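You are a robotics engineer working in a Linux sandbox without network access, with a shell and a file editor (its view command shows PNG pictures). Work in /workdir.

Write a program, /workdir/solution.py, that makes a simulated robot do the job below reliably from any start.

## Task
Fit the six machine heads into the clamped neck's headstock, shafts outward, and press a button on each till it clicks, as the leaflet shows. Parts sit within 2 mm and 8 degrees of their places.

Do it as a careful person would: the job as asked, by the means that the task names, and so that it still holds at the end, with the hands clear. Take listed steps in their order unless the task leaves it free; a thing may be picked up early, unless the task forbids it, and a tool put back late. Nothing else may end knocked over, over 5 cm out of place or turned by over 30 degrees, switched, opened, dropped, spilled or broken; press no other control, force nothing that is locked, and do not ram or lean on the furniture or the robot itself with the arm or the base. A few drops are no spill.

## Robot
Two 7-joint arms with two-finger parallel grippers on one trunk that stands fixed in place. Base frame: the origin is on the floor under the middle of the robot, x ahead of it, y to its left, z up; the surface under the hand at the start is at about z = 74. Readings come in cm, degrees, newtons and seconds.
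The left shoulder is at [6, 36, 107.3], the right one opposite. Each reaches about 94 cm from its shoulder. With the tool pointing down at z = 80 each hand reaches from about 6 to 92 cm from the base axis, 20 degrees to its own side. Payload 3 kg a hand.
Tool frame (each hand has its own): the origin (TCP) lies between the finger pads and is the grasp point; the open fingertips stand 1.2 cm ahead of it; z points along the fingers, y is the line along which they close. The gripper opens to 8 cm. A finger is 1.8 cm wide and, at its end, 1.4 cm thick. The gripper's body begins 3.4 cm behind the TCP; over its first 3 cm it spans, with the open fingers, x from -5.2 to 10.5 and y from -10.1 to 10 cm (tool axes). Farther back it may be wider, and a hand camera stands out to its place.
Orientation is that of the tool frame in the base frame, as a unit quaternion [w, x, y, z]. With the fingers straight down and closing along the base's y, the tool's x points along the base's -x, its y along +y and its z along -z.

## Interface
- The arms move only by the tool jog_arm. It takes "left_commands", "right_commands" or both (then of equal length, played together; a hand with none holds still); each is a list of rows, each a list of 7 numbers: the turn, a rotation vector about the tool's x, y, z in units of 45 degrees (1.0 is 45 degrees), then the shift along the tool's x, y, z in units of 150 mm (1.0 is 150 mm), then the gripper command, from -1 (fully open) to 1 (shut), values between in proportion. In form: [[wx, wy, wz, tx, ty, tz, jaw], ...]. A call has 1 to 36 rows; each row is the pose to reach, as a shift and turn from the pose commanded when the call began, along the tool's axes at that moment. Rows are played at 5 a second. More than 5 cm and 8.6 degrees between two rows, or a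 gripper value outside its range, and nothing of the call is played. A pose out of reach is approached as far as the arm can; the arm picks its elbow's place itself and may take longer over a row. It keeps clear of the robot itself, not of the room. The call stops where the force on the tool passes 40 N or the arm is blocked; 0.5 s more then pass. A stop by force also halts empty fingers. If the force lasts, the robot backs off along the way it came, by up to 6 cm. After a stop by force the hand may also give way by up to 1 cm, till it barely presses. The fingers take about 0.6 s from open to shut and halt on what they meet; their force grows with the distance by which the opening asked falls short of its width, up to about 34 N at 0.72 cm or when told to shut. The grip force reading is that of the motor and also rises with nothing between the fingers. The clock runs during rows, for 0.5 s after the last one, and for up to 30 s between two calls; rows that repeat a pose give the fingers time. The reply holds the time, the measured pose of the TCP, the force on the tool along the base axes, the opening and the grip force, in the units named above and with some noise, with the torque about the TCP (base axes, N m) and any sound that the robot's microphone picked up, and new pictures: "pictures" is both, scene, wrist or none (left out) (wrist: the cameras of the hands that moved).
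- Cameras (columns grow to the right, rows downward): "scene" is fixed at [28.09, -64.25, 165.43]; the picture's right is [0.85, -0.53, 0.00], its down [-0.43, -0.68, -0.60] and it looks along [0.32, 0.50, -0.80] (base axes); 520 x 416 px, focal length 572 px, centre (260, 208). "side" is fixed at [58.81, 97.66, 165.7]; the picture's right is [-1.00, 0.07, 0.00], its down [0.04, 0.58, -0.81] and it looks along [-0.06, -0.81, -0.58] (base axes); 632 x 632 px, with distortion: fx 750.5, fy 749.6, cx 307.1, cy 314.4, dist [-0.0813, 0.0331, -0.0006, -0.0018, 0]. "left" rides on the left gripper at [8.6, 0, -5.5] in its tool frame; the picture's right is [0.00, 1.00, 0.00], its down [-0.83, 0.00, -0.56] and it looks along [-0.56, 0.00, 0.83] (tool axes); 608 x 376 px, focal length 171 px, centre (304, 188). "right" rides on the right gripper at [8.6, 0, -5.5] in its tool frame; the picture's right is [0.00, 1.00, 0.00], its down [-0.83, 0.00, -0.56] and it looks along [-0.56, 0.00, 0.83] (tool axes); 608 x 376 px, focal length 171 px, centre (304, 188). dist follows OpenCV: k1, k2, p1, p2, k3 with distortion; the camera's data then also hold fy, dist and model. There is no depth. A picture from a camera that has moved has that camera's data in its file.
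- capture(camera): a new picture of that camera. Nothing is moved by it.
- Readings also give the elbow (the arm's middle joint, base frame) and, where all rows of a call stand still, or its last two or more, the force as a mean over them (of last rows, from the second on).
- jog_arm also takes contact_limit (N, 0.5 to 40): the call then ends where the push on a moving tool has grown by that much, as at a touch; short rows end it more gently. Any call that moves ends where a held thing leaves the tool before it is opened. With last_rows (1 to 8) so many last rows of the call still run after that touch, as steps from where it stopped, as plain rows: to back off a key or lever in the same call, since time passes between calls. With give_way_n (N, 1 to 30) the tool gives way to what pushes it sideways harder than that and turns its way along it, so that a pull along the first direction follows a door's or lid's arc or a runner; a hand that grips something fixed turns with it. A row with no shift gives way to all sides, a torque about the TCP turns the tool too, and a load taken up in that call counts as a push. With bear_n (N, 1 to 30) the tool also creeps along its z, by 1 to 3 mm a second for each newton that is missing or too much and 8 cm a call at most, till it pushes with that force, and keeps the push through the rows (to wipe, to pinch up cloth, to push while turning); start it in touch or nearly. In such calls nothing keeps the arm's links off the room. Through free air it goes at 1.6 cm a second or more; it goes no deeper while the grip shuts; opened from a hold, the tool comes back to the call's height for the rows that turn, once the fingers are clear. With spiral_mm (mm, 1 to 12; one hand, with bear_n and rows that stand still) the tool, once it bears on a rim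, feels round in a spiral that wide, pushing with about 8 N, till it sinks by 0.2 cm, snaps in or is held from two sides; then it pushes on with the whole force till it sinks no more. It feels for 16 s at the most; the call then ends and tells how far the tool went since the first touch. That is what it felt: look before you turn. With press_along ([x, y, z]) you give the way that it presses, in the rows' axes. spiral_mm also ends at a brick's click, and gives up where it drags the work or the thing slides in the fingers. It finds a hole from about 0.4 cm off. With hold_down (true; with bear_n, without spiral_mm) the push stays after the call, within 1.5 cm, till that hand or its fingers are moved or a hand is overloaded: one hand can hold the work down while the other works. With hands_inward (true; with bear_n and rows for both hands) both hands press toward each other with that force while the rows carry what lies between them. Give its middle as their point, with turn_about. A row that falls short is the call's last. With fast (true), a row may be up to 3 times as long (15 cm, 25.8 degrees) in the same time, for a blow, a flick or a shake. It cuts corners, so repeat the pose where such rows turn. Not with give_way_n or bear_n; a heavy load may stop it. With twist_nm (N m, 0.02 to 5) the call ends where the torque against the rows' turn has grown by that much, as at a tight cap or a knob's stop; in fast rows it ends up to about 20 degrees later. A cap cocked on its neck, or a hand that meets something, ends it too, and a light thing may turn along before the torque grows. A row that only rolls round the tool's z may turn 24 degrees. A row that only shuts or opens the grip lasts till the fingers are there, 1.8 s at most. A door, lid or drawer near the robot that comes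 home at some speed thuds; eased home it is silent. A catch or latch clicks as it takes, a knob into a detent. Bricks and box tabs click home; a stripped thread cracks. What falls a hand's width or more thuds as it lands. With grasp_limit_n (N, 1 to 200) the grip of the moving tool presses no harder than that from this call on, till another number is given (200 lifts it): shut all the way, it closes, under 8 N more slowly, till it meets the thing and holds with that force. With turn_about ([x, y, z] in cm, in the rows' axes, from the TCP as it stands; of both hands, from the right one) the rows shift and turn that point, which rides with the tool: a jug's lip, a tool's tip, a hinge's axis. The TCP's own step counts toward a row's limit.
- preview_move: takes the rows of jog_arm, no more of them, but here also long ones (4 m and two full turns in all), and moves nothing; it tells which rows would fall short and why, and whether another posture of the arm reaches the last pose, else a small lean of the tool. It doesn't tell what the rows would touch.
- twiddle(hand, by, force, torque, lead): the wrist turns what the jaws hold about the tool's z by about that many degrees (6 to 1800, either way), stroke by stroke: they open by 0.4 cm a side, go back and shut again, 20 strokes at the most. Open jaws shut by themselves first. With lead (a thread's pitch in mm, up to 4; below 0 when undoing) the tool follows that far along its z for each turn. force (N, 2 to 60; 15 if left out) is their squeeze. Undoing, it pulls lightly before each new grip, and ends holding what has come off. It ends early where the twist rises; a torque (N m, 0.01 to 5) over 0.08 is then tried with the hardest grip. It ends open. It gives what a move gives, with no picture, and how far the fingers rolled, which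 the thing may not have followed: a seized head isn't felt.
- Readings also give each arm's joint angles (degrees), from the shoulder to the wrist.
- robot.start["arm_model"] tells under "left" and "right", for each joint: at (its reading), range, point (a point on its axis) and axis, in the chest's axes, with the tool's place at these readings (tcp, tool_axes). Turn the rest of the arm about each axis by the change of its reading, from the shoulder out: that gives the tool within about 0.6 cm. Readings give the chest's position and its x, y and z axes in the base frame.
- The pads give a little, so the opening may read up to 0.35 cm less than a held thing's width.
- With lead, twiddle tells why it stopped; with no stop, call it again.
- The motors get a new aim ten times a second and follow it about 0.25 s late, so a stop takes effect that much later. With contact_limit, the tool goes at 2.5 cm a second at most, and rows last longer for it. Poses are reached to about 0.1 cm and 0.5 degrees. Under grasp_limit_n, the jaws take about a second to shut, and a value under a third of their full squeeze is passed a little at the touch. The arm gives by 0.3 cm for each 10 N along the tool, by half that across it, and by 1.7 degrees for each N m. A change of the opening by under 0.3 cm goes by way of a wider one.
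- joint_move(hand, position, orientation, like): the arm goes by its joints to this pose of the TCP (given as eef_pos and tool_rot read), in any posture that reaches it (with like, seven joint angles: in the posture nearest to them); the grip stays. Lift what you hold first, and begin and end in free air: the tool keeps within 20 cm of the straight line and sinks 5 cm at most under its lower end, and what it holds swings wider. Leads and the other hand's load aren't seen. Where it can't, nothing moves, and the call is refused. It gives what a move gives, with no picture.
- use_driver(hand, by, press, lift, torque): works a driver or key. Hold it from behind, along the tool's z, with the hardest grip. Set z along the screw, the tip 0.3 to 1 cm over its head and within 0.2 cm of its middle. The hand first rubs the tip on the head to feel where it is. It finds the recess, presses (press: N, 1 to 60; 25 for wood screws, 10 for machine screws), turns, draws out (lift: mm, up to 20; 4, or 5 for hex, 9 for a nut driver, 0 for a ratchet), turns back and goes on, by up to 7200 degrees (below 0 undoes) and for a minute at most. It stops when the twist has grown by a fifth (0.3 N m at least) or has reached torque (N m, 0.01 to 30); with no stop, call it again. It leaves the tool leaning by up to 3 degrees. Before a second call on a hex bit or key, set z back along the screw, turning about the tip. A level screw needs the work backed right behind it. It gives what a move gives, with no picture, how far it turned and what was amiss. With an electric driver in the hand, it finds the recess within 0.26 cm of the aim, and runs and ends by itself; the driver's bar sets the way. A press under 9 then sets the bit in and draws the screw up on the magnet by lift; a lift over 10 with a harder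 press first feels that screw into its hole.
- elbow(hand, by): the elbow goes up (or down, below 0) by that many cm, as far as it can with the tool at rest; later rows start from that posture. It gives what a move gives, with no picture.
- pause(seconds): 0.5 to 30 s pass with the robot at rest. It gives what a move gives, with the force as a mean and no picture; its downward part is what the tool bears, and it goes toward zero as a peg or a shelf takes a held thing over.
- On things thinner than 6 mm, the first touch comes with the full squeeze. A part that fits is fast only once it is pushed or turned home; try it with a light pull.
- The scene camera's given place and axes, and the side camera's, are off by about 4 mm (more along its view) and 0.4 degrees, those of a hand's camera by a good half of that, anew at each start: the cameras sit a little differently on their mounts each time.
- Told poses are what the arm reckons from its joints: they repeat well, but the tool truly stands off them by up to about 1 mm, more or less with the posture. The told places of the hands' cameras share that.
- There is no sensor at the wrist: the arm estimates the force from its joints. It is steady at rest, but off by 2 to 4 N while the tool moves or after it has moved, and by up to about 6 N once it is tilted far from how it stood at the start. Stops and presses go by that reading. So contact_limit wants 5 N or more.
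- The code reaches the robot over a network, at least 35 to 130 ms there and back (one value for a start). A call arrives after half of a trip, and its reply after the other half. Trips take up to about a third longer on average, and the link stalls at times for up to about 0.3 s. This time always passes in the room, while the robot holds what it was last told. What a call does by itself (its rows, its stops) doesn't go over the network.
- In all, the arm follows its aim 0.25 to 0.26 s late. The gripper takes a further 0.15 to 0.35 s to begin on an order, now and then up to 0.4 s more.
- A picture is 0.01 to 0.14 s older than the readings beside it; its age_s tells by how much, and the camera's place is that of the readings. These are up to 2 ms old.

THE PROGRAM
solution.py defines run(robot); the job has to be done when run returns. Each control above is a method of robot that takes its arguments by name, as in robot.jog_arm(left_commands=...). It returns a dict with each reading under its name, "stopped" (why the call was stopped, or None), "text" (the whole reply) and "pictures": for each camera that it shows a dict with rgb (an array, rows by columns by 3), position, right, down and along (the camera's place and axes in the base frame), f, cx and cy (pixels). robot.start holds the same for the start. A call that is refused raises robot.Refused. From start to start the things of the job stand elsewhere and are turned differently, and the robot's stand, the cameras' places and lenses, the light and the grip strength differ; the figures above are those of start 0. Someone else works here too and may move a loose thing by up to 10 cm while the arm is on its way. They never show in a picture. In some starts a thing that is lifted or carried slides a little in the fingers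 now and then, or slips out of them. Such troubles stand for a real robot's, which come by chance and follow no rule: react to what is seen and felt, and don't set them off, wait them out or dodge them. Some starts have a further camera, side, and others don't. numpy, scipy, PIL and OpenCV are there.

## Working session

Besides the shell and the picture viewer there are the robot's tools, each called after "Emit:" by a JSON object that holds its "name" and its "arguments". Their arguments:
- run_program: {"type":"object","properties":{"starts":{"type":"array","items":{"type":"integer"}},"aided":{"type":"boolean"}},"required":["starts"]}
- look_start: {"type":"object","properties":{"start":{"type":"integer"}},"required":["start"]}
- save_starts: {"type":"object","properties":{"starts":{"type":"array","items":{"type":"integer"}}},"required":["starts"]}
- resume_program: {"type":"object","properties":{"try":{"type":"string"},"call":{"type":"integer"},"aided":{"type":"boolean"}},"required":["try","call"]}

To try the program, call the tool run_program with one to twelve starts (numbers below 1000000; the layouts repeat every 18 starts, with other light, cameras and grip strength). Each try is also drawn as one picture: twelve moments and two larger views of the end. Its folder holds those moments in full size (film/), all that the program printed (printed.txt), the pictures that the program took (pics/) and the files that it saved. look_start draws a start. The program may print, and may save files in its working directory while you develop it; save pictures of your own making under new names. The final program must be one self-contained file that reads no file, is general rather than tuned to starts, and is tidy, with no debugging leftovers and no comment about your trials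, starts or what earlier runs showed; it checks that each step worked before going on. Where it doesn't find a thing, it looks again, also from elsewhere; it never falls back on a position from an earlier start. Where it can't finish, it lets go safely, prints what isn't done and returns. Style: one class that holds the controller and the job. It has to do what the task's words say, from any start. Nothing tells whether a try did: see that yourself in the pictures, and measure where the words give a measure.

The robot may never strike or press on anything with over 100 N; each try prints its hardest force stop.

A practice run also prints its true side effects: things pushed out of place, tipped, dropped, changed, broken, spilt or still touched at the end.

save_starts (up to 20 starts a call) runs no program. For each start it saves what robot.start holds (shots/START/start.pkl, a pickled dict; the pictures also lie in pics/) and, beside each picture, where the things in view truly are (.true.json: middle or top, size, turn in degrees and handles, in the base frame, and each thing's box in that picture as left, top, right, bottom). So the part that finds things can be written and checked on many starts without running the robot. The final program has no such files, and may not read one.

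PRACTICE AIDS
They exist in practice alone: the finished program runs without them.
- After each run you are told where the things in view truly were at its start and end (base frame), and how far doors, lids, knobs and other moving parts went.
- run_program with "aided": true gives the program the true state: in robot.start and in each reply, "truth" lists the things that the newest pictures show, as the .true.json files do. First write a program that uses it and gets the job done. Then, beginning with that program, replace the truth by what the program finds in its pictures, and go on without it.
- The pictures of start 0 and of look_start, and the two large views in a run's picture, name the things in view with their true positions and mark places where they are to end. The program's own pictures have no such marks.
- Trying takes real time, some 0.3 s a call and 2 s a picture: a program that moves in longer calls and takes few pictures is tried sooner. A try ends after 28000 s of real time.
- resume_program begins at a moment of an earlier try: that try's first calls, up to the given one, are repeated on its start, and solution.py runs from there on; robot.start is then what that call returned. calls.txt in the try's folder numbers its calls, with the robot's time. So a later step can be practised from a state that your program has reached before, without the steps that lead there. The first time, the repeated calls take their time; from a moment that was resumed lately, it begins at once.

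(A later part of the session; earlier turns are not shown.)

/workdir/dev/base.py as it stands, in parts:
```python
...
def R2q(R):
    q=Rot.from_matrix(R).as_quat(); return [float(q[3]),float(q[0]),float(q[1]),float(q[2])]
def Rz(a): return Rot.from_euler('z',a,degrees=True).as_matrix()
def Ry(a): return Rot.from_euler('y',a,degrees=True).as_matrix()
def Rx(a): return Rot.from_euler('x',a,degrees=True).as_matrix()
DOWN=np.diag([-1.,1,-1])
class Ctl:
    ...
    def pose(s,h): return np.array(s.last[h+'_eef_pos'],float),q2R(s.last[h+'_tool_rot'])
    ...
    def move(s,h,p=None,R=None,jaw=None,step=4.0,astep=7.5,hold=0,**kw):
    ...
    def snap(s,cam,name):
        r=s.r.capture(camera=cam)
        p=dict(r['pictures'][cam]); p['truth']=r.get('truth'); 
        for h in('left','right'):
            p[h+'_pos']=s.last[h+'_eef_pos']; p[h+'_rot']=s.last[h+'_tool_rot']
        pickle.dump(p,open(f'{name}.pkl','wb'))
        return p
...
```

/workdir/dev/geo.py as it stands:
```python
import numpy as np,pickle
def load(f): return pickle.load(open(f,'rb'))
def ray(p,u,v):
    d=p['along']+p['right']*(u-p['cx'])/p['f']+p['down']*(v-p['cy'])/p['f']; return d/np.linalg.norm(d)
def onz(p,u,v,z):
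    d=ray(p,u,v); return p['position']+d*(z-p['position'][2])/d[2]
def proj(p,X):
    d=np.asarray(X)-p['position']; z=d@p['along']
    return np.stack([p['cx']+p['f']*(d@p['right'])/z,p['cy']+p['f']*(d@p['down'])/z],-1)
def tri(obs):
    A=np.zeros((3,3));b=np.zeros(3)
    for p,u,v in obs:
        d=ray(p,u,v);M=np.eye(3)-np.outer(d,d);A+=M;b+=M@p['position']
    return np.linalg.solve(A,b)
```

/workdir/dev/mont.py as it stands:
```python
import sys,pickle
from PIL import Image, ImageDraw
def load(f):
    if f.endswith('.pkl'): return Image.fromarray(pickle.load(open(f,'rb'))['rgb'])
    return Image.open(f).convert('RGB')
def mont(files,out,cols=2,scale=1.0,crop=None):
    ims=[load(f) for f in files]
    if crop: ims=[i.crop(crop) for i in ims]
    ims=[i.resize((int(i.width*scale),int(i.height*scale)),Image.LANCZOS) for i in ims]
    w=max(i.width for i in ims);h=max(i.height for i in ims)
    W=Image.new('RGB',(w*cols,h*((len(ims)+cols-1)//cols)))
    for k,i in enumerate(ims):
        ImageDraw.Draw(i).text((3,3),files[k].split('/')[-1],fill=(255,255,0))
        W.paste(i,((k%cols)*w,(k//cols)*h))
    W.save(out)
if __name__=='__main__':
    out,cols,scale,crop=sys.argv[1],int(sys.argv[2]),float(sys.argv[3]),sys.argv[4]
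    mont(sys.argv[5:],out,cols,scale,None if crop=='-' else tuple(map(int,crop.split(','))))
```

```bash
cd /workdir/runs/003_start0; grep -E '^(left|right) ->|finger' printed.txt | cut -c1-150; python3 -c "
import sys; sys.path.insert(0,'../../dev')
from mont import *
W=Image.new('RGB',(1500,500))
for k,f in enumerate(['leaf0','leaf1','leaf2']):
    W.paste(load(f+'.pkl').crop((154,0,454,300)).rotate(180).resize((500,500),Image.LANCZOS),(k*500,0))
W.save('../../view/a.png')
"; python3 ../../dev/mont.py ../../view/b.png 5 3 254,170,354,300 g0.pkl g1.pkl g2.pkl g3.pkl g4.pkl
```

```text
right -> [ 60 -23 105] got [ 59.99 -22.9  105.01] dR [0.25 0.04 0.06] F [1.0, -1.8, -0.6] op 8.0 stop None q [9.7, -6.0, 4.1, 137.4, -13.4, 25.0, 25.1
right -> [ 73.52 -35.5   87.81] got [ 73.49 -35.48  87.8 ] dR [-0.09 -0.07  0.14] F [1.5, -1.9, 0.9] op 8.0 stop None q [-3.2, 30.0, 3.0, 117.0, -7.4,
right -> [ 73.52 -21.    87.81] got [ 73.46 -20.96  87.8 ] dR [-0.09 -0.07  0.14] F [1.2, -1.1, -0.4] op 8.0 stop None q [18.9, 32.2, -7.0, 112.7, -10
right -> [73.52 -9.   87.81] got [73.46 -8.95 87.79] dR [-0.09 -0.07  0.14] F [2.0, -0.6, 1.4] op 8.0 stop None q [32.0, 37.5, -11.0, 103.0, -11.7, 17
right -> [ 60 -23 105] got [ 60.05 -22.93 105.01] dR [0.02 0.04 0.11] F [2.1, -0.7, 0.7] op 8.0 stop None q [28.9, -6.1, -15.2, 137.1, -17.1, 25.2, 27
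right -> [ 50 -36 115] got [ 49.99 -35.91 114.92] dR [-0.23  0.11  0.  ] F [2.9, -0.1, 0.4] op 8.0 stop None q [25.0, -23.1, -21.6, 129.3, -8.5, 72.7,
left -> [47.08 20.13 90.  ] got [47.08 20.1  89.99] dR [-0.02 -0.11  0.1 ] F [0.4, -1.6, -0.3] op 3.64 stop None q [9.8, -0.5, 11.4, 148.8, 0.1, 31.6,
left -> [47.08 20.13 81.  ] got [47.01 20.15 81.05] dR [-0.03 -0.23  0.1 ] F [-0.5, -0.9, -0.4] op 3.64 stop None q [10.9, 14.5, 8.9, 148.3, -7.3, 17.
left -> [47.08 20.13 78.65] got [47.08 20.14 78.62] dR [-0.03 -0.23 -0.02] F [-0.6, -0.5, 0.7] op 3.64 stop None q [12.2, 18.9, 7.0, 147.3, -9.3, 13.9
left -> [47.08 20.13 78.65] got [47.08 20.14 78.62] dR [-0.03 -0.23 -0.02] F [-0.4, -0.8, 0.7] op 1.76 stop None q [12.2, 18.9, 7.0, 147.3, -9.3, 13.9
left_finger_force: 33.9
right_finger_force: 0.0
left -> [47.08 20.13 83.  ] got [47.11 20.14 82.96] dR [-0.03 -0.23 -0.02] F [0.0, -0.4, -1.0] op 1.76 stop None q [10.1, 11.1, 10.0, 148.6, -5.5, 20.
left -> [ 45  10 100] got [ 44.97   9.99 100.01] dR [-0.11 -0.11 -0.23] F [-1.0, -0.3, -0.6] op 1.78 stop None q [16.4, -8.5, 17.2, 139.3, 3.2, 48.8, 
```

View /workdir/view/a.png

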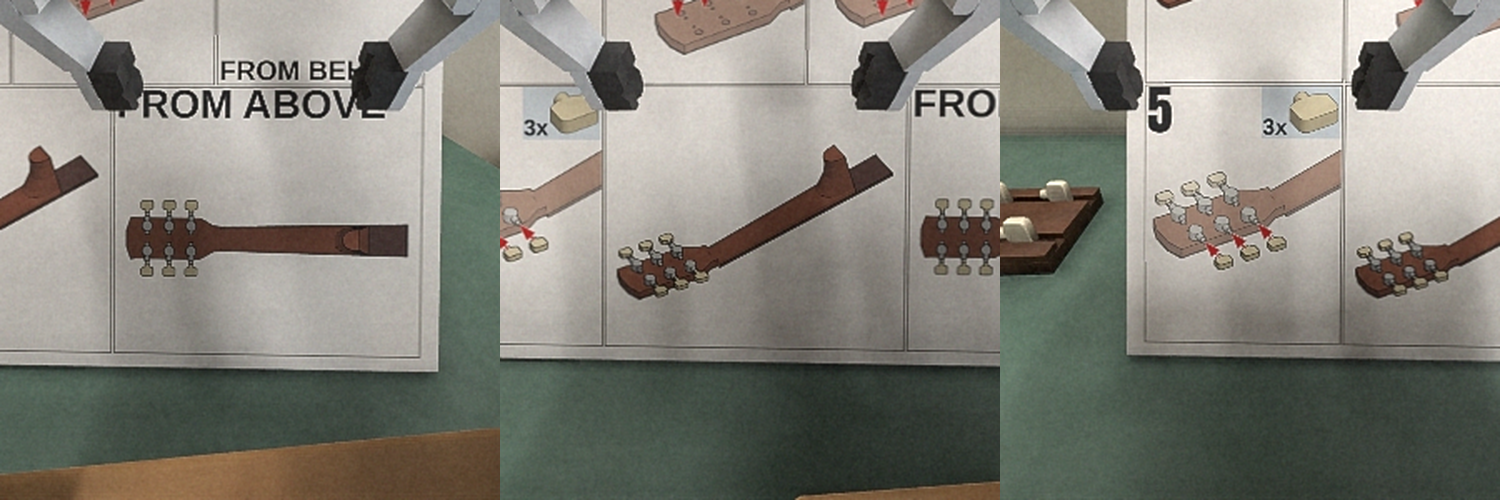

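View /workdir/view/b.png

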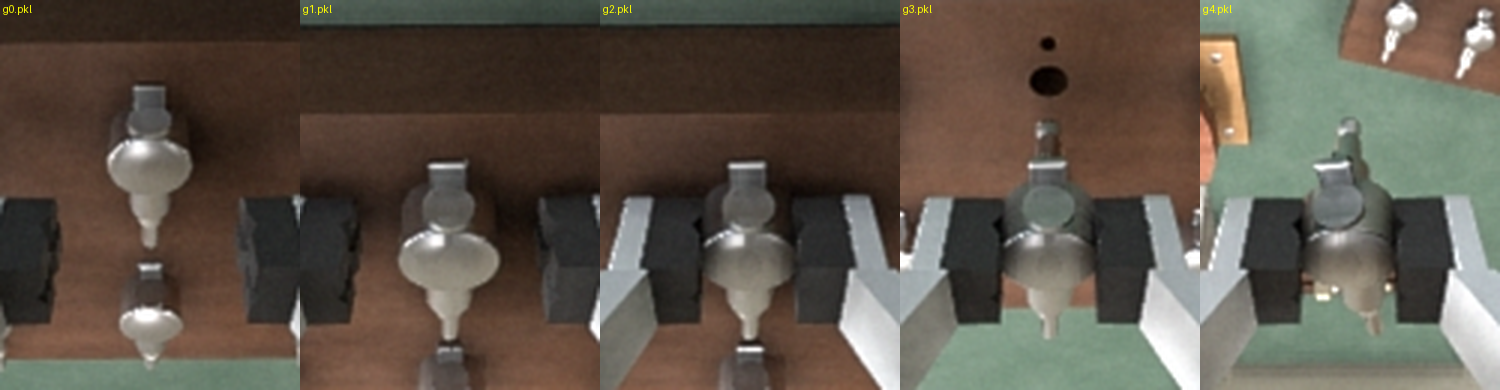

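```bash
cd /workdir; tail -4 runs/003_start0/calls.txt; cat dev/base.py > solution.py; cat >> solution.py <<'EOF'
def run(robot):
    c=Ctl(robot); c.jaw['left']=1
    R=np.array([[0,0,1],[1,0,0],[0,1,0.]]).T
    c.last=robot.joint_move(hand='right',position=[46,-10,90],orientation=R2q(R)); c.cmd['right']=c.pose('right')
    cam=np.array([45.8,5,98.0])
    c.move('right',cam-R@np.array([8.6,0,-5.5]),R,hold=2,step=2); c.snap('right','r0')
    c.move('left',[45.8,11,100],Rz(-56)@DOWN,hold=2); c.snap('right','r1'); c.snap('left','l1')
    c.move('left',[45.8,11,100],Rz(-101)@DOWN,hold=2); c.snap('right','r2'); c.snap('left','l2')
    c.move('left',[45,9,100],Rz(-11)@DOWN,hold=2); c.snap('right','r3'); c.snap('left','l3')
    print([t for t in c.last.get('truth',[]) if t['centre'][2]>90])
    c.snap('scene','s')
EOF
```

```text
18 22.5 s capture
19 24.5 s jog_arm
20 24.5 s capture
21 24.6 s capture
```

Emit:
{"name": "resume_program", "arguments": {"try": "003_start0", "call": 20, "aided": true}}

```text
start 0: the program ran to its end; ended at 40 s after 13 calls; force stops 0; side effects: mh head1 is still touched; picture: runs/004_start0/film.png
truly, at the start (base frame, cm): machine head middle [49.3, 24.9, 76.6], turned -106.0 degrees; machine head middle [47.9, 19.9, 76.6], turned -106.0 degrees; machine head middle [46.5, 14.9, 76.6], turned -106.0 degrees; machine head middle [55.8, 23.1, 76.6], turned -106.0 degrees; machine head middle [54.4, 18.1, 76.6], turned -106.0 degrees; machine head middle [53.0, 13.1, 76.6], turned -106.0 degrees; tuning button middle [78.5, 18.0, 76.3], turned -88.0 degrees; tuning button middle [78.7, 12.8, 76.3], turned -88.0 degrees; tuning button middle [78.9, 7.6, 76.3], turned -88.0 degrees; tuning button middle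 [83.7, 18.2, 76.3], turned -88.0 degrees; tuning button middle [83.9, 13.0, 76.3], turned -88.0 degrees; tuning button middle [84.1, 7.8, 76.3], turned -88.0 degrees; leaflet middle [80.5, -23.8, 87.3], turned -91.0 degrees; drilled walnut block middle [51.2, 19.0, 75.6], turned -106.0 degrees
truly, at the end (base frame, cm): machine head middle [49.3, 24.9, 76.6], turned -106.0 degrees; machine head middle [45.8, 9.0, 97.6], turned -91.0 degrees; machine head middle [46.5, 14.9, 76.6], turned -106.0 degrees; machine head middle [55.8, 23.1, 76.6], turned -106.0 degrees; machine head middle [54.4, 18.1, 76.6], turned -106.0 degrees; machine head middle [53.0, 13.1, 76.6], turned -106.0 degrees; tuning button middle [78.5, 18.0, 76.3], turned -88.0 degrees; tuning button middle [78.7, 12.8, 76.3], turned -88.0 degrees; tuning button middle [78.9, 7.6, 76.3], turned -88.0 degrees; tuning button middle [83.7, 18.2, 76.3], turned -88.0 degrees; tuning button middle [83.9, 13.0, 76.3], turned -88.0 degrees; tuning button middle [84.1, 7.8, 76.3], turned -88.0 degrees; drilled walnut block middle [51.2, 19.0, 75.6], turned -106.0 degrees; grooved walnut block middle [81.3, 12.9, 74.9], turned -88.0 degrees
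right -> [45.8 10.5 89.4] got [45.84 10.55 89.39] dR [-0.23 -0.    0.  ] F [3.4, -1.3, 3.3] op 8.0 stop None q [-9.5, 42.9, 45.8, 125.2, 109.3, 54.8, 8.4]
left -> [ 45.8  11.  100. ] got [45.84 11.04 99.94] dR [0.   0.   0.05] F [-1.1, -0.6, 0.2] op 1.78 stop None q [19.6, -8.0, 12.3, 139.0, 2.2, 48.9, -25.7]
left -> [ 45.8  11.  100. ] got [45.81 11.01 99.98] dR [ 0.23 -0.1   0.28] F [-0.1, -0.6, 0.0] op 1.78 stop None q [22.7, -7.9, 9.3, 138.8, 1.9, 49.1, -70.6]
left -> [ 45   9 100] got [ 45.01   9.02 100.04] dR [0.24 0.09 0.48] F [-0.4, 0.1, -0.9] op 1.78 stop None q [17.7, -7.4, 16.8, 138.1, 3.1, 49.1, 20.9]
[{'name': 'machine head', 'centre': [45.8, 9.0, 97.6], 'size': [1.9, 4.0, 5.0], 'yaw': -90.0, 'tilt': 94, 'foot_top_z': [95.5, 99.8]}]
```

```bash
cd /workdir/runs/004_start0; python3 ../../dev/mont.py ../../view/a.png 4 2 204,0,404,200 r0.pkl r1.pkl r2.pkl r3.pkl; python3 ../../dev/mont.py ../../view/b.png 3 3 254,170,354,300 l1.pkl l2.pkl l3.pkl; python3 -c "
import pickle
for f in ['r0','r1','l1','r2','l2','r3','l3']:
    p=pickle.load(open(f+'.pkl','rb')); print(f,[(t['centre'],t['yaw'],t['tilt']) for t in p['truth'] if t['centre'][2]>90])
from PIL import Image
a=Image.open('../../view/a.png');b=Image.open('../../view/b.png');W=Image.new('RGB',(1600,790));W.paste(a,(0,0));W.paste(b,(400,400));W.save('../../view/a.png')
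"
```

```text
r0 [([45.8, 10.2, 97.9], -79.0, 90)]
r1 [([46.4, 10.4, 97.5], -135.0, 93)]
l1 [([46.4, 10.4, 97.5], -135.0, 93)]
r2 [([45.7, 10.2, 97.6], 180.0, 93)]
l2 [([45.7, 10.2, 97.6], 180.0, 93)]
r3 [([45.8, 9.0, 97.6], -90.0, 94)]
l3 [([45.8, 9.0, 97.6], -91.0, 94)]
```

View /workdir/view/a.png

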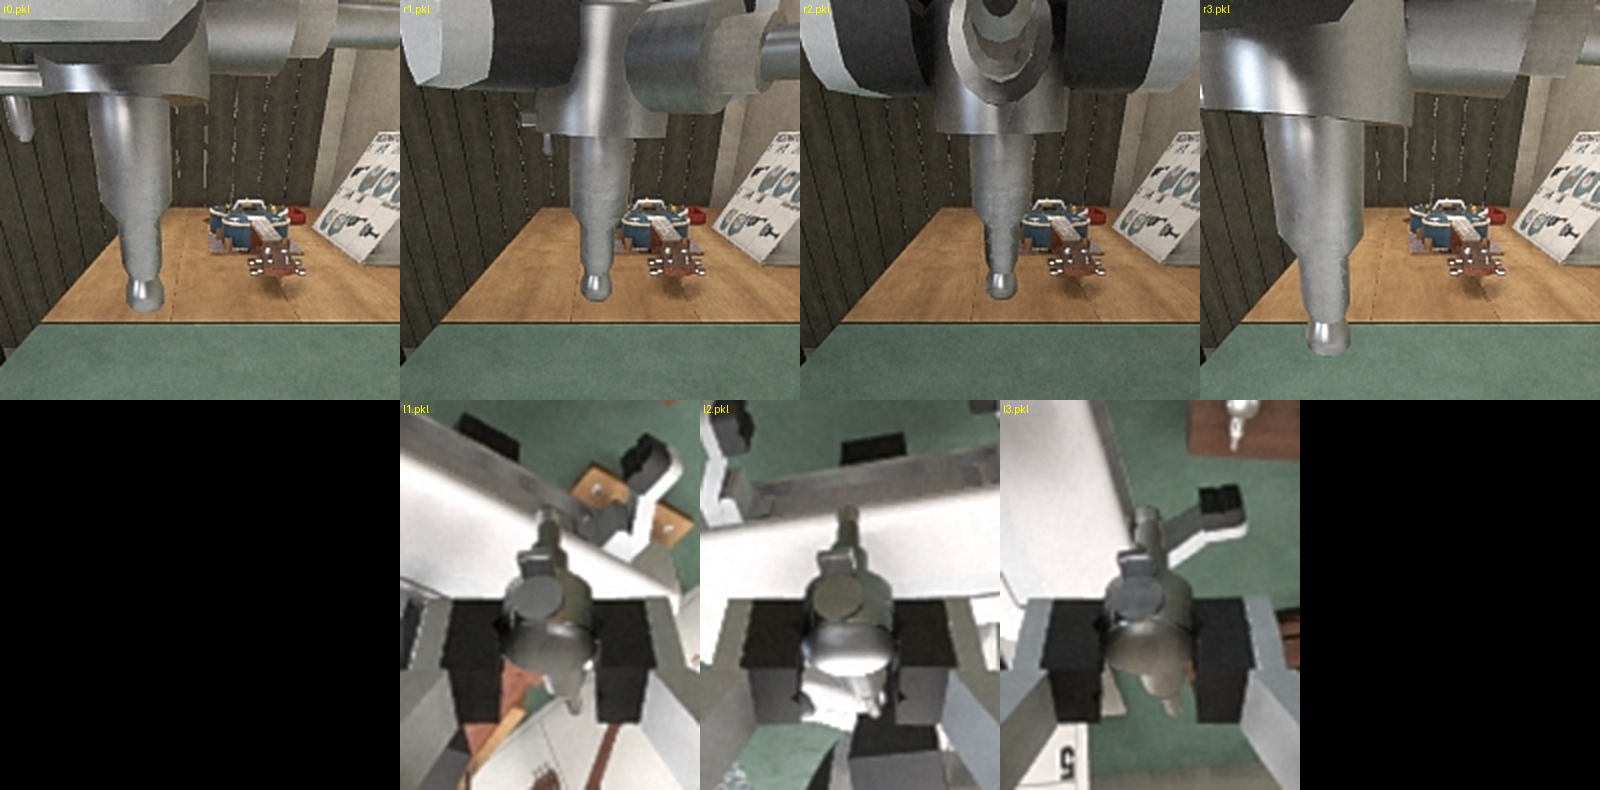

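```bash
cd /workdir
cat > dev/v0.py <<'EOF'
import cv2
from scipy.optimize import least_squares
def view_of(pic,p,R):
    """picture + tool pose"""
    v=dict(pic); v['img']=pic['rgb'].astype(np.float32)
    v['R0']=np.stack([pic['right'],pic['down'],pic['along']],1); 
    u,_,w=np.linalg.svd(v['R0']); v['R0']=u@w
    v['p0']=np.array(pic['position'],float)
    return v
def campose(v,mount):
    return v['p0']+v['R0']@mount[:3], v['R0']@Rot.from_rotvec(mount[3:]).as_matrix()
def project(v,X,mount):
    p,R=campose(v,mount); c=(np.asarray(X)-p)@R
    return np.stack([v['cx']-.5+v['f']*c[...,0]/c[...,2],v['cy']-.5+v['f']*c[...,1]/c[...,2]],-1)
def sample(img,uv):
    uv=uv.astype(np.float32)
    return cv2.remap(img,uv[...,0],uv[...,1],cv2.INTER_CUBIC,borderMode=cv2.BORDER_REPLICATE)
def topview(v,mount,c,half,z,res):
    g=np.arange(-half,half,res); X=np.stack(np.broadcast_arrays(c[0]+g[:,None],c[1]+g[None,:],z),-1)
    uv=project(v,X,mount); p,R=campose(v,mount)
    ok=((X-p)@R[:,2]>1)&(uv[...,0]>0)&(uv[...,1]>0)&(uv[...,0]<v['img'].shape[1]-1)&(uv[...,1]<v['img'].shape[0]-1)
    return sample(v['img'],np.where(ok[...,None],uv,0)),ok,X
HOLES=np.array([[s*2.3,k*4.0,0] for s in(1,-1) for k in(-1,0,1)])
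def find_holes(v,mount,c,half=30,z=80.2,res=0.125):
    im,ok,X=topview(v,mount,c,half,z,res)
    r=np.hypot(*np.mgrid[-8:9,-8:9])*res
    k=lambda m:(m/m.sum()).astype(np.float32)
    inner=cv2.filter2D(im,-1,k(r<0.35)); ring=cv2.filter2D(im,-1,k((r>0.7)&(r<0.95)))
    red=np.clip((ring[...,0]/(ring[...,1]+1)-1.1)/0.15,0,1)
    dark=np.clip(1-inner[...,0]/(ring[...,0]+1),0,0.5)*red*ok
    dark=cv2.dilate(dark.astype(np.float32),np.ones((3,3)))
    best=(0,)
    for a in np.arange(-90,90,2.):
        tot=0
        for h in HOLES@Rz(a).T/res:
            tot=tot+np.sqrt(np.roll(dark,(-int(round(h[0])),-int(round(h[1]))),(0,1)))
        tot=cv2.GaussianBlur(tot,(0,0),0.8)
        i=np.unravel_index(tot.argmax(),tot.shape)
        if tot[i]>best[0]: best=(tot[i]/1,X[i],a)
    return best
def hole_edges(v,mount,centre,R,rad,reach):
    """edge points (pixels) of a hole's rim"""
    t=np.linspace(0,2*np.pi,40,endpoint=False)
    circ=np.stack([np.cos(t),np.sin(t),0*t],1)@R.T
    uv=project(v,centre+rad*circ,mount)
    tang=np.roll(uv,-1,0)-np.roll(uv,1,0); n=np.stack([tang[:,1],-tang[:,0]],1); n/=np.linalg.norm(n,axis=1)[:,None]
    n*=np.sign(((uv-uv.mean(0))*n).sum(1))[:,None]
    s=np.arange(-reach,reach+.01,.25)
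    prof=sample(v['img'],uv[:,None]+n[:,None]*s[None,:,None])[...,0]
    g=prof[:,2:]-prof[:,:-2]
    i=np.clip(g.argmax(1),1,g.shape[1]-2); r=np.arange(len(t))
    a,b,c=g[r,i-1],g[r,i],g[r,i+1]
    off=s[i+1]+.25*np.clip(.5*(a-c)/np.minimum(a-2*b+c,-1e-6),-1,1)
    return uv+n*off[:,None],n,circ,b
EOF
cat dev/base.py dev/v0.py > solution.py; cat >> solution.py <<'EOF'
def run(robot):
    c=Ctl(robot); M=np.zeros(6)
    c.move('right',[40,-45,115],DOWN)
    c.move('left',[60,8,104],DOWN,hold=2); v=view_of(c.snap('left','sv'),0,0)
    sc,ctr,a=find_holes(v,M,[60,5]); print(sc,ctr,a)
    k=0
    for yaw,d,pitch,roll in [(0,(2,0,8),0,0),(0,(3,0,4),0,0),(0,(0,0,4),15,0),(0,(3,0,5),-20,0),(-45,(0,0,5),0,0),(-90,(0,-3,5),0,0),(-90,(0,-3,5),-15,0),(-135,(-2,0,6),0,0),(-180,(-4,0,5),0,0),(-180,(-6,0,8),0,0),(-90,(0,0,10),0,0),(0,(2,3,6),0,15),(0,(2,-3,6),0,-15)]:
        c.move('left',ctr+Rz(a)@np.array(d),Rz(a+yaw)@Ry(pitch)@Rx(roll)@DOWN,hold=3); c.snap('left',f'c{k:02d}'); k+=1
EOF
```

```text
(no output)
```

Emit:
{"name": "run_program", "arguments": {"starts": [0]}}

```text
start 0: the program ran to its end; ended at 36 s after 29 calls; force stops 0; side effects: none; picture: runs/005_start0/film.png
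truly, at the start (base frame, cm): machine head middle [49.3, 24.9, 76.6], turned -106.0 degrees; machine head middle [47.9, 19.9, 76.6], turned -106.0 degrees; machine head middle [46.5, 14.9, 76.6], turned -106.0 degrees; machine head middle [55.8, 23.1, 76.6], turned -106.0 degrees; machine head middle [54.4, 18.1, 76.6], turned -106.0 degrees; machine head middle [53.0, 13.1, 76.6], turned -106.0 degrees; tuning button middle [78.5, 18.0, 76.3], turned -88.0 degrees; tuning button middle [78.7, 12.8, 76.3], turned -88.0 degrees; tuning button middle [78.9, 7.6, 76.3], turned -88.0 degrees; tuning button middle [83.7, 18.2, 76.3], turned -88.0 degrees; tuning button middle [83.9, 13.0, 76.3], turned -88.0 degrees; tuning button middle [84.1, 7.8, 76.3], turned -88.0 degrees; leaflet middle [80.5, -23.8, 87.3], turned -91.0 degrees; drilled walnut block middle [51.2, 19.0, 75.6], turned -106.0 degrees
truly, at the end (base frame, cm): machine head middle [49.3, 24.9, 76.6], turned -106.0 degrees; machine head middle [47.9, 19.9, 76.6], turned -106.0 degrees; machine head middle [46.5, 14.9, 76.6], turned -106.0 degrees; machine head middle [55.8, 23.1, 76.6], turned -106.0 degrees; machine head middle [54.4, 18.1, 76.6], turned -106.0 degrees; machine head middle [53.0, 13.1, 76.6], turned -106.0 degrees; tuning button middle [78.5, 18.0, 76.3], turned -88.0 degrees; tuning button middle [78.7, 12.8, 76.3], turned -88.0 degrees; tuning button middle [78.9, 7.6, 76.3], turned -88.0 degrees; tuning button middle [83.7, 18.2, 76.3], turned -88.0 degrees; tuning button middle [83.9, 13.0, 76.3], turned -88.0 degrees; tuning button middle [84.1, 7.8, 76.3], turned -88.0 degrees; leaflet middle [80.5, -23.8, 87.3], turned -91.0 degrees; grooved walnut block middle [81.3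, 12.9, 74.9], turned -88.0 degrees; drilled walnut block middle [51.2, 19.0, 75.6], turned -106.0 degrees
right -> [ 40 -45 115] got [ 39.93 -45.01 114.96] dR [-0.23 -0.11  0.  ] F [2.1, 0.6, 0.2] op 8.0 stop None q [-0.9, -38.9, -11.2, 142.4, -7.0, 75.9, -8.1]
left -> [ 60   8 104] got [ 59.98   7.99 104.01] dR [ 0.   -0.11 -0.11] F [-0.3, -0.7, 0.0] op 8.0 stop None q [12.2, 12.3, 16.3, 107.9, -4.0, 60.3, 30.2]
4.24254 [61.125 -7.125 80.2  ] 0.0
left -> [63.12 -7.12 88.2 ] got [63.07 -7.08 88.17] dR [ 0.   -0.11 -0.11] F [0.4, 0.3, -0.1] op 8.0 stop None q [25.3, 42.5, 14.8, 85.6, -12.5, 53.4, 43.9]
left -> [64.12 -7.12 84.2 ] got [64.1  -7.1  84.22] dR [ 0.   -0.11 -0.11] F [-0.4, -0.5, 0.3] op 8.0 stop None q [25.8, 47.7, 13.8, 82.7, -13.2, 51.1, 43.6]
left -> [61.12 -7.12 84.2 ] got [61.05 -7.13 84.17] dR [-0.01 -0.07  0.11] F [-0.4, -0.3, -0.4] op 8.0 stop None q [23.1, 51.3, 18.1, 75.3, -5.8, 67.1, 38.9]
left -> [64.12 -7.12 85.2 ] got [64.13 -7.08 85.19] dR [ 0.04 -0.04  0.23] F [0.9, 0.1, 0.3] op 8.0 stop None q [35.5, 40.6, 2.0, 97.0, -27.9, 29.0, 59.5]
left -> [61.12 -7.12 85.2 ] got [61.1  -7.11 85.17] dR [-0.04 -0.11  0.03] F [0.0, -1.2, 0.4] op 8.0 stop None q [19.6, 44.1, 22.3, 90.0, -20.2, 49.8, 4.3]
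left -> [ 61.12 -10.12  85.2 ] got [ 61.07 -10.07  85.21] dR [-0.08  0.24  0.  ] F [-0.2, 0.2, 0.7] op 8.0 stop None q [17.5, 49.4, 29.3, 83.5, -27.4, 54.4, -35.6]
left -> [ 61.12 -10.12  85.2 ] got [ 61.12 -10.14  85.24] dR [0.1  0.13 0.15] F [0.3, -0.6, -0.4] op 8.0 stop None q [6.4, 49.3, 37.4, 93.2, -24.1, 38.3, -40.9]
left -> [59.12 -7.12 86.2 ] got [59.13 -7.08 86.2 ] dR [-0.11 -0.04 -0.03] F [0.3, -1.1, -0.1] op 8.0 stop None q [5.8, 46.6, 40.1, 93.5, -35.6, 53.3, -75.9]
left -> [57.12 -7.12 85.2 ] got [57.13 -7.13 85.21] dR [ 0.23 -0.11  0.  ] F [-0.8, -0.3, -0.6] op 8.0 stop None q [1.2, 48.9, 46.5, 96.7, -42.7, 53.9, -115.6]
left -> [55.12 -7.12 88.2 ] got [55.09 -7.11 88.17] dR [ 0.23 -0.11  0.  ] F [-0.2, -0.2, 0.5] op 8.0 stop None q [-1.7, 44.8, 50.2, 100.9, -41.6, 55.0, -114.2]
left -> [61.12 -7.12 90.2 ] got [61.09 -7.12 90.23] dR [0.16 0.   0.32] F [-0.5, -0.4, 1.1] op 8.0 stop None q [11.3, 42.5, 33.5, 89.1, -26.4, 56.6, -37.7]
left -> [63.12 -4.12 86.2 ] got [63.11 -4.15 86.18] dR [-0.06  0.08  0.24] F [-0.6, 0.6, 1.3] op 8.0 stop None q [29.0, 46.6, 12.1, 79.3, -22.5, 66.2, 49.2]
left -> [ 63.12 -10.12  86.2 ] got [ 63.08 -10.12  86.19] dR [-0.05  0.    0.  ] F [0.1, -0.8, 0.0] op 8.0 stop None q [16.8, 46.0, 24.6, 89.5, -7.8, 39.1, 38.9]
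```

```bash
cd /workdir; cat > dev/ba.py <<'EOF'
import sys,glob
exec(open('/workdir/dev/base.py').read()); exec(open('/workdir/dev/v0.py').read())
np.set_printoptions(precision=3,suppress=True,linewidth=150)
def ba(vs,ctr,a,free_f=False,verbose=True,useM=True):
    x=np.array([*ctr,0,0,np.radians(a),0,0,0,0,0,0, 2.3,4.0,0.5,1.0])
    def holes(x):
        R=Rot.from_rotvec(x[3:6]).as_matrix()
        return [x[:3]+R@np.array([s*x[12],k*x[13],0]) for s in(1,-1) for k in(-1,0,1)],R
    for it,reach in enumerate([6,4,3,2,2]):
        obs=[]
        H,R=holes(x)
        for vi,v in enumerate(vs):
            v['f']=170.8*x[15]
            for hi,h in enumerate(H):
                c=project(v,h,x[6:12])
                if not(15<c[0]<593 and 15<c[1]<300) or (c[1]>225 and abs(c[0]-304)>50): continue
                if it==0:
                    g=cv2.GaussianBlur(v['img'][...,0],(0,0),3); u0,v0=int(c[0]),int(c[1]); w=g[v0-9:v0+10,u0-9:u0+10]
                    j=np.unravel_index(w.argmin(),w.shape); obs.append((vi,hi,np.array([[u0-9+j[1],v0-9+j[0]]]*2,float),np.eye(2),np.zeros((2,3)))); continue
                uv,n,circ,g=hole_edges(v,x[6:12],h,R,x[14],reach)
                k=g>5
                obs.append((vi,hi,uv[k],n[k],circ[k]))
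        def res(x,split=False):
            H,R=holes(x); out=[]
            for vi,hi,uv,n,circ in obs:
                vs[vi]['f']=170.8*x[15]
                out.append(((project(vs[vi],H[hi]+x[14]*circ,x[6:12])-uv)*n).sum(1))
            if split: return out
            return np.concatenate(out+[[(x[15]-1)*(1 if free_f and it>0 else 1e4)],x[6:9]*0.3,x[9:12]*20,[(x[14]-.5)*.1]])
        s=least_squares(res,x,loss='soft_l1',f_scale=0.3,x_scale='jac'); x=s.x
    if verbose:
        print('centre',x[:3],'rot',np.degrees(x[3:6]),'mount',x[6:9],np.degrees(x[9:12]),'geom',x[12:],'mad',np.median(abs(s.fun)))
    return x,obs,res(x,True)
if __name__=='__main__':
    vs=[view_of(pickle.load(open(f,'rb')),0,0) for f in sorted(glob.glob(sys.argv[1]+'/c*.pkl'))]
    for ff in(False,True):
        x,obs,r=ba(vs,[61.1,-7.1,80.2],0,ff)
        if not ff:
          for vi in range(len(vs)):
            n=np.concatenate([o[3] for o in obs if o[0]==vi]); e=np.concatenate([rr for o,rr in zip(obs,r) if o[0]==vi]); k=abs(e)<1
            d=np.linalg.lstsq(n[k],e[k],rcond=None)[0]; print(vi,len(e),d,np.median(abs(e-n@d)).round(3))
    ba([vs[i] for i in(0,1,5,8)],[61.1,-7.1,80.2],0)
    ba([vs[i] for i in(0,2,3,5,8)],[61.1,-7.1,80.2],0)
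EOF
python3 dev/ba.py runs/005_start0; cd runs/005_start0; python3 ../../dev/mont.py ../../view/a.png 4 1.3 154,60,454,310 c00.pkl c01.pkl c02.pkl c03.pkl c05.pkl c06.pkl c08.pkl c11.pkl
```

```text
centre [60.815 -6.992 80.221] rot [-0.031 -0.156 -0.039] mount [ 0.026  0.019 -0.141] [0.198 0.104 0.195] geom [2.308 4.012 0.48  1.   ] mad 0.21083155136406456
0 240 [ 0.032 -0.066] 0.149
1 238 [0.017 0.011] 0.151
2 200 [-0.194  0.186] 0.132
3 240 [-0.108  0.362] 0.155
4 240 [-0.18  -0.276] 0.17
5 236 [-0.062  0.078] 0.171
6 232 [ 0.435 -0.259] 0.216
7 240 [0.265 0.092] 0.17
8 240 [-0.099  0.146] 0.133
9 239 [-0.149  0.141] 0.139
10 240 [0.142 0.07 ] 0.173
11 238 [-0.202 -0.195] 0.151
12 240 [ 0.135 -0.246] 0.151
centre [60.815 -6.992 80.235] rot [-0.032 -0.176 -0.037] mount [ 0.026  0.023 -0.084] [0.192 0.103 0.197] geom [2.306 4.009 0.48  0.995] mad 0.20792497307276359
centre [60.817 -6.995 80.755] rot [-0.049 -0.22   0.217] mount [ 0.01   0.33  -0.521] [ 0.263  0.202 -0.037] geom [2.293 3.99  0.479 1.   ] mad 0.15311045431900772
centre [60.815 -6.993 80.164] rot [-0.01  -0.184 -0.144] mount [ 0.008  0.004 -0.139] [0.219 0.147 0.313] geom [2.314 4.028 0.483 1.   ] mad 0.15831689085001818
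```

View /workdir/view/a.png

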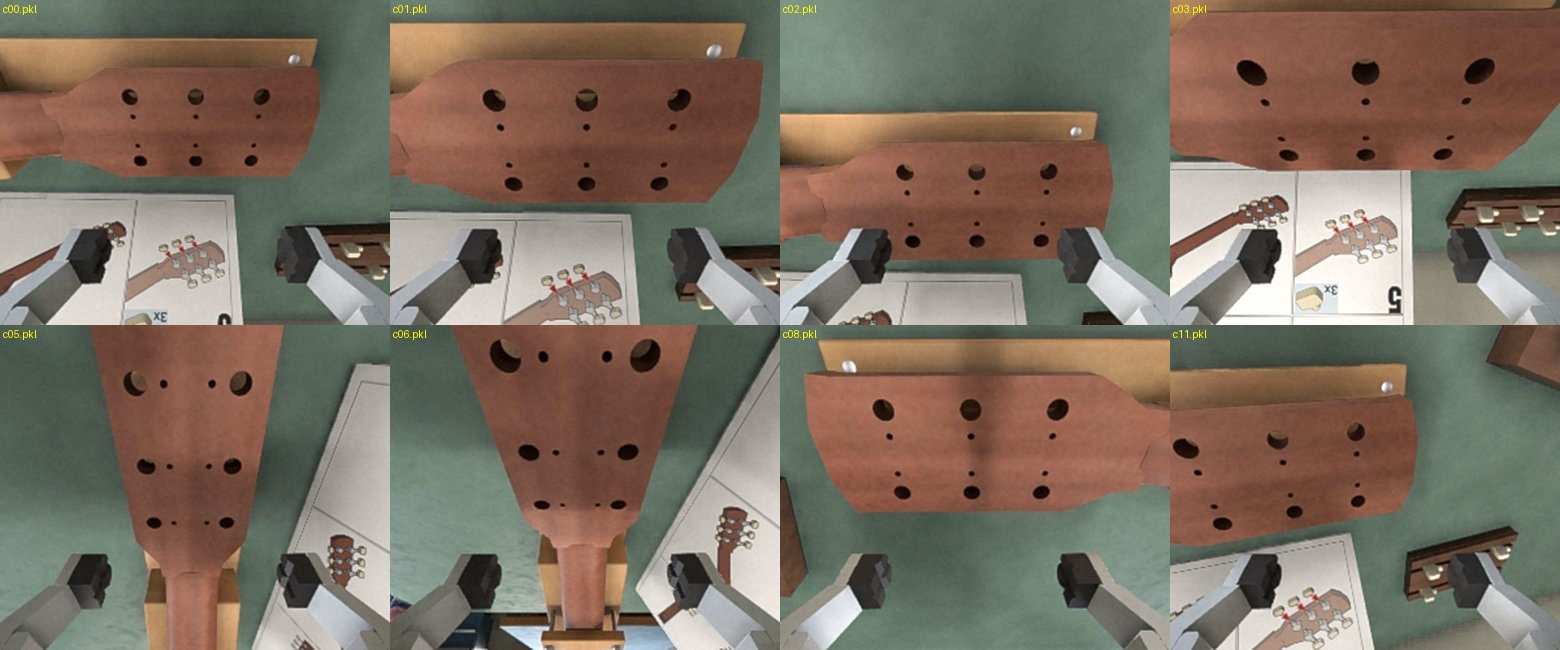

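```bash
cd /workdir; cat > dev/rect.py <<'EOF'
exec(open('/workdir/dev/base.py').read()); exec(open('/workdir/dev/v0.py').read())
np.set_printoptions(precision=3,suppress=True,linewidth=150)
from PIL import Image,ImageDraw
M0=np.array([0.026,0.019,-0.141,*np.radians([0.198,0.104,0.195])])
def V(f): return view_of(pickle.load(open(f,'rb')),0,0)
def rect(v,M,o,ex,ey,xr,yr,s=100):
    gx=np.arange(xr[0],xr[1],1/s); gy=np.arange(yr[1],yr[0],-1/s)
    X=np.array(o)+gx[None,:,None]*np.array(ex)+gy[:,None,None]*np.array(ey)
    im=Image.fromarray(np.clip(sample(v['img'],project(v,X,M)),0,255).astype(np.uint8)); d=ImageDraw.Draw(im)
    for x in np.arange(np.ceil(xr[0]*2)/2,xr[1],.5):
        for y in np.arange(np.ceil(yr[0]*2)/2,yr[1],.5):
            u,w=(x-xr[0])*s,(yr[1]-y)*s; r=3 if x==0 or y==0 else 1; d.ellipse([u-r,w-r,u+r,w+r],fill=(0,255,255))
        d.text(((x-xr[0])*s,0),f'{x:g}',fill=(255,255,0))
    for y in np.arange(np.ceil(yr[0]*2)/2,yr[1],.5): d.text((0,(yr[1]-y)*s),f'{y:g}',fill=(255,255,0))
    return im
def grid(ims,out,cols):
    w=max(i.width for i in ims);h=max(i.height for i in ims)
    W=Image.new('RGB',(w*cols,h*((len(ims)+cols-1)//cols)))
    for k,i in enumerate(ims): W.paste(i,((k%cols)*w,(k//cols)*h))
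    W.save(out)
EOF
cat dev/base.py dev/v0.py > solution.py; cat >> solution.py <<'EOF'
def run(robot):
    c=Ctl(robot)
    R=Rz(-16)@DOWN
    ax=np.array([np.cos(np.radians(-16)),np.sin(np.radians(-16)),0])
    c.move('right',[40,-45,115],DOWN)
    # calibrate right camera
    ctr=np.array([60.815,-6.992,80.22]);k=0
    c.move('left',[40,45,110],DOWN)
    c.move('right',[58,-7,100],DOWN)
    for yaw,d,pitch,roll in [(0,(2,0,8),0,0),(0,(0,0,4),15,0),(0,(3,0,5),-20,0),(-90,(0,-3,5),0,0),(-150,(-4,0,5),0,0),(0,(2,3,6),0,15),(0,(2,-3,6),0,-15)]:
        c.move('right',ctr+np.array(d),Rz(yaw)@Ry(pitch)@Rx(roll)@DOWN,hold=3); c.snap('right',f'c{k:02d}'); k+=1
    c.move('right',[58,-7,100],DOWN)
    c.move('right',[40,-30,110],DOWN)
    p=np.array([47.9,19.9,0])-0.85*ax
    c.move('left',p+[0,0,90],R,jaw=0.1)
    c.move('left',p+[0,0,78.65],R,step=2,hold=2); c.snap('left','g1')
    c.move('left',jaw=1,hold=3)
    c.move('left',p+[0,0,83],step=0.5,hold=2); c.snap('left','g3')
    c.move('left',[45,11,100],DOWN,hold=2); c.snap('left','g4')
    R=np.array([[0,0,1],[1,0,0],[0,1,0.]]).T
    c.last=robot.joint_move(hand='right',position=[46,-10,90],orientation=R2q(R)); c.cmd['right']=c.pose('right')
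    cam=np.array([45.8,5,98.8])
    c.move('right',cam-R@np.array([8.6,0,-5.5]),R,hold=3,step=2); c.snap('right','r0')
    c.move('left',[45.8,11,100],Rz(-30)@DOWN,hold=3); c.snap('right','r1'); c.snap('left','l1')
    c.move('left',[45.8,12,100],Rz(-90)@DOWN,hold=3); c.snap('right','r2'); c.snap('left','l2')
    c.move('left',[45.8,11,100],Rz(30)@DOWN,hold=3); c.snap('right','r3'); c.snap('left','l3')
    print('\n'*50)
EOF
```

```text
(no output)
```

Emit:
{"name": "run_program", "arguments": {"starts": [0], "aided": true}}

```text
start 0: the program ran to its end; ended at 57 s after 39 calls; force stops 0; side effects: mh head1 is still touched; picture: runs/006_start0/film.png
truly, at the start (base frame, cm): machine head middle [49.3, 24.9, 76.6], turned -106.0 degrees; machine head middle [47.9, 19.9, 76.6], turned -106.0 degrees; machine head middle [46.5, 14.9, 76.6], turned -106.0 degrees; machine head middle [55.8, 23.1, 76.6], turned -106.0 degrees; machine head middle [54.4, 18.1, 76.6], turned -106.0 degrees; machine head middle [53.0, 13.1, 76.6], turned -106.0 degrees; tuning button middle [78.5, 18.0, 76.3], turned -88.0 degrees; tuning button middle [78.7, 12.8, 76.3], turned -88.0 degrees; tuning button middle [78.9, 7.6, 76.3], turned -88.0 degrees; tuning button middle [83.7, 18.2, 76.3], turned -88.0 degrees; tuning button middle [83.9, 13.0, 76.3], turned -88.0 degrees; tuning button middle [84.1, 7.8, 76.3], turned -88.0 degrees; leaflet middle [80.5, -23.8, 87.3], turned -91.0 degrees; drilled walnut block middle [51.2, 19.0, 75.6], turned -106.0 degrees
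truly, at the end (base frame, cm): machine head middle [49.3, 24.9, 76.6], turned -106.0 degrees; machine head middle [46.5, 11.4, 97.9], turned -60.0 degrees; machine head middle [46.5, 14.9, 76.6], turned -106.0 degrees; machine head middle [55.8, 23.1, 76.6], turned -106.0 degrees; machine head middle [54.4, 18.1, 76.6], turned -106.0 degrees; machine head middle [53.0, 13.1, 76.6], turned -106.0 degrees; tuning button middle [78.5, 18.0, 76.3], turned -88.0 degrees; tuning button middle [78.7, 12.8, 76.3], turned -88.0 degrees; tuning button middle [78.9, 7.6, 76.3], turned -88.0 degrees; tuning button middle [83.7, 18.2, 76.3], turned -88.0 degrees; tuning button middle [83.9, 13.0, 76.3], turned -88.0 degrees; tuning button middle [84.1, 7.8, 76.3], turned -88.0 degrees; drilled walnut block middle [51.2, 19.0, 75.6], turned -106.0 degrees; grooved walnut block middle [81.3, 12.9, 74.9], turned -88.0 degrees
.5] op 8.0 stop None q [30.0, 29.9, -4.2, 117.5, -25.3, 16.0, 50.3]
right -> [60.82 -9.99 85.22] got [60.76 -9.97 85.24] dR [0.   0.   0.16] F [2.4, 0.0, -0.8] op 8.0 stop None q [35.4, 28.1, -10.1, 114.9, 7.7, 37.6, 110.4]
right -> [56.82 -6.99 85.22] got [57.82 -7.73 85.26] dR [  0.03  -0.11 -16.67] F [3.1, -0.1, 0.9] op 8.0 stop None q [97.3, 87.5, -87.1, 112.2, 88.7, 86.4, 118.6]
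right -> [62.82 -3.99 86.22] got [62.8  -3.19 86.2 ] dR [ -0.1    4.17 -15.81] F [1.6, 0.2, 0.8] op 8.0 stop None q [84.3, 74.8, -79.1, 99.7, 89.9, 84.6, -30.9]
right -> [62.82 -9.99 86.22] got [64.42 -8.94 86.26] dR [  0.1   -4.43 -16.  ] F [0.9, 0.6, 0.5] op 8.0 stop None q [88.1, 83.0, -82.6, 98.4, 70.2, 75.3, -23.2]
right -> [ 58  -7 100] got [ 59.04  -7.49 100.01] dR [ -0.23  -0.11 -16.44] F [1.4, 0.2, 1.7] op 8.0 stop None q [96.1, 68.0, -93.6, 106.8, 68.1, 87.0, -27.3]
right -> [ 40 -30 110] got [ 48.24 -34.6  110.02] dR [ -0.34  -0.11 -16.44] F [1.9, 1.9, 0.7] op 8.0 stop None q [100.8, 62.5, -119.8, 133.8, 50.7, 90.1, -56.9]
left -> [47.08 20.13 90.  ] got [47.05 20.13 89.95] dR [-0.11  0.02 -0.13] F [-0.6, -0.3, 0.8] op 3.64 stop None q [11.8, -0.4, 9.4, 148.7, 0.0, 31.8, 5.3]
left -> [47.08 20.13 78.65] got [47.05 20.15 78.64] dR [ 0.1  -0.13 -0.13] F [-0.5, -0.7, 0.0] op 3.64 stop None q [13.7, 18.8, 5.8, 147.4, -7.5, 13.9, 10.7]
left -> [47.08 20.13 78.65] got [47.05 20.15 78.65] dR [ 0.1  -0.13 -0.13] F [-0.5, -0.7, -0.2] op 1.76 stop None q [13.7, 18.8, 5.9, 147.4, -7.5, 13.9, 10.7]
left -> [47.08 20.13 83.  ] got [47.07 20.14 82.96] dR [ 0.1  -0.13 -0.13] F [-0.5, -0.8, 0.8] op 1.76 stop None q [12.0, 11.0, 8.3, 148.7, -4.4, 20.3, 8.4]
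left -> [ 45  11 100] got [ 45.01  11.   100.  ] dR [-0.11 -0.23  0.23] F [-0.6, 0.7, -0.5] op 1.76 stop None q [17.8, -9.4, 14.8, 140.3, 3.0, 48.7, 30.2]
right -> [45.8 10.5 90.2] got [45.75 10.5  90.21] dR [-0.11  0.   -0.11] F [3.1, -1.0, 1.6] op 8.0 stop None q [57.4, 31.3, -22.5, 129.2, 129.2, 85.5, 23.6]
left -> [ 45.8  11.  100. ] got [ 45.81  11.03 100.  ] dR [-0.11  0.03 -0.34] F [-0.5, 0.2, -0.3] op 1.76 stop None q [19.6, -8.1, 12.4, 139.0, 2.2, 48.9, 0.8]
left -> [ 45.8  12.  100. ] got [45.81 11.99 99.93] dR [-0.    0.16 -0.16] F [0.1, -0.2, -0.3] op 1.76 stop None q [23.4, -8.7, 7.7, 139.9, 1.4, 48.8, -59.7]
left -> [ 45.8  11.  100. ] got [ 45.76  10.98 100.04] dR [ 0.06 -0.22 -0.13] F [0.4, -1.0, 0.6] op 1.76 stop None q [14.8, -8.4, 17.3, 139.0, 3.1, 48.9, 60.0]
```

```bash
cd /workdir; cat > /tmp/t.py <<'EOF'
exec(open('/workdir/dev/ba.py').read().split("if __name__")[0]); exec(open('/workdir/dev/rect.py').read())
vs=[V(f) for f in sorted(glob.glob('runs/006_start0/c*.pkl'))]
x,_,_=ba(vs,[60.8,-7,80.2],0); MR=x[6:12]
r0=V('runs/006_start0/r0.pkl'); r2=V('runs/006_start0/r2.pkl')
print([(t['centre'],t['yaw'],t['tilt']) for t in r0['truth'] if t['centre'][2]>90], r0['left_pos'])
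a=rect(r0,MR,[45.01,11,100-1.45],[1,0,0],[0,0,1],(-2,3.8),(-3,1.6),110)
b=rect(r2,MR,[45.81,11.99,99.93-1.45],[1,0,0],[0,0,1],(-2.6,2.6),(-3,1.6),110)
a4=V('runs/002_start0/a4.pkl')
ax=Rz(-16)@[1,0,0]; ay=Rz(-16)@[0,1,0]
o=np.array([46.5,14.9,77.9])-0.85*ax
c=rect(a4,M0,o,ax,ay,(-2,3.8),(-1.5,1.5),110)
b1=V('runs/002_start0/b1.pkl'); b0=V('runs/002_start0/b0.pkl')
d=rect(b0,M0,[78.7-0.4,12.8,76.3],Rz(2)@[0,1,0],[0,0,1],(-2,2),(-1.5,1.5),110)
grid([a,b,c,d],'view/a.png',2)
EOF
python3 /tmp/t.py
```

```text
centre [60.635 -7.092 80.11 ] rot [-0.1   -0.18  -0.168] mount [-0.057 -0.052 -0.355] [-0.39  -0.177  0.058] geom [2.317 4.02  0.49  1.   ] mad 0.15219944658675844
[([45.9, 11.0, 97.9], -90.0, 90)] [45.01, 11.03, 99.99]
```

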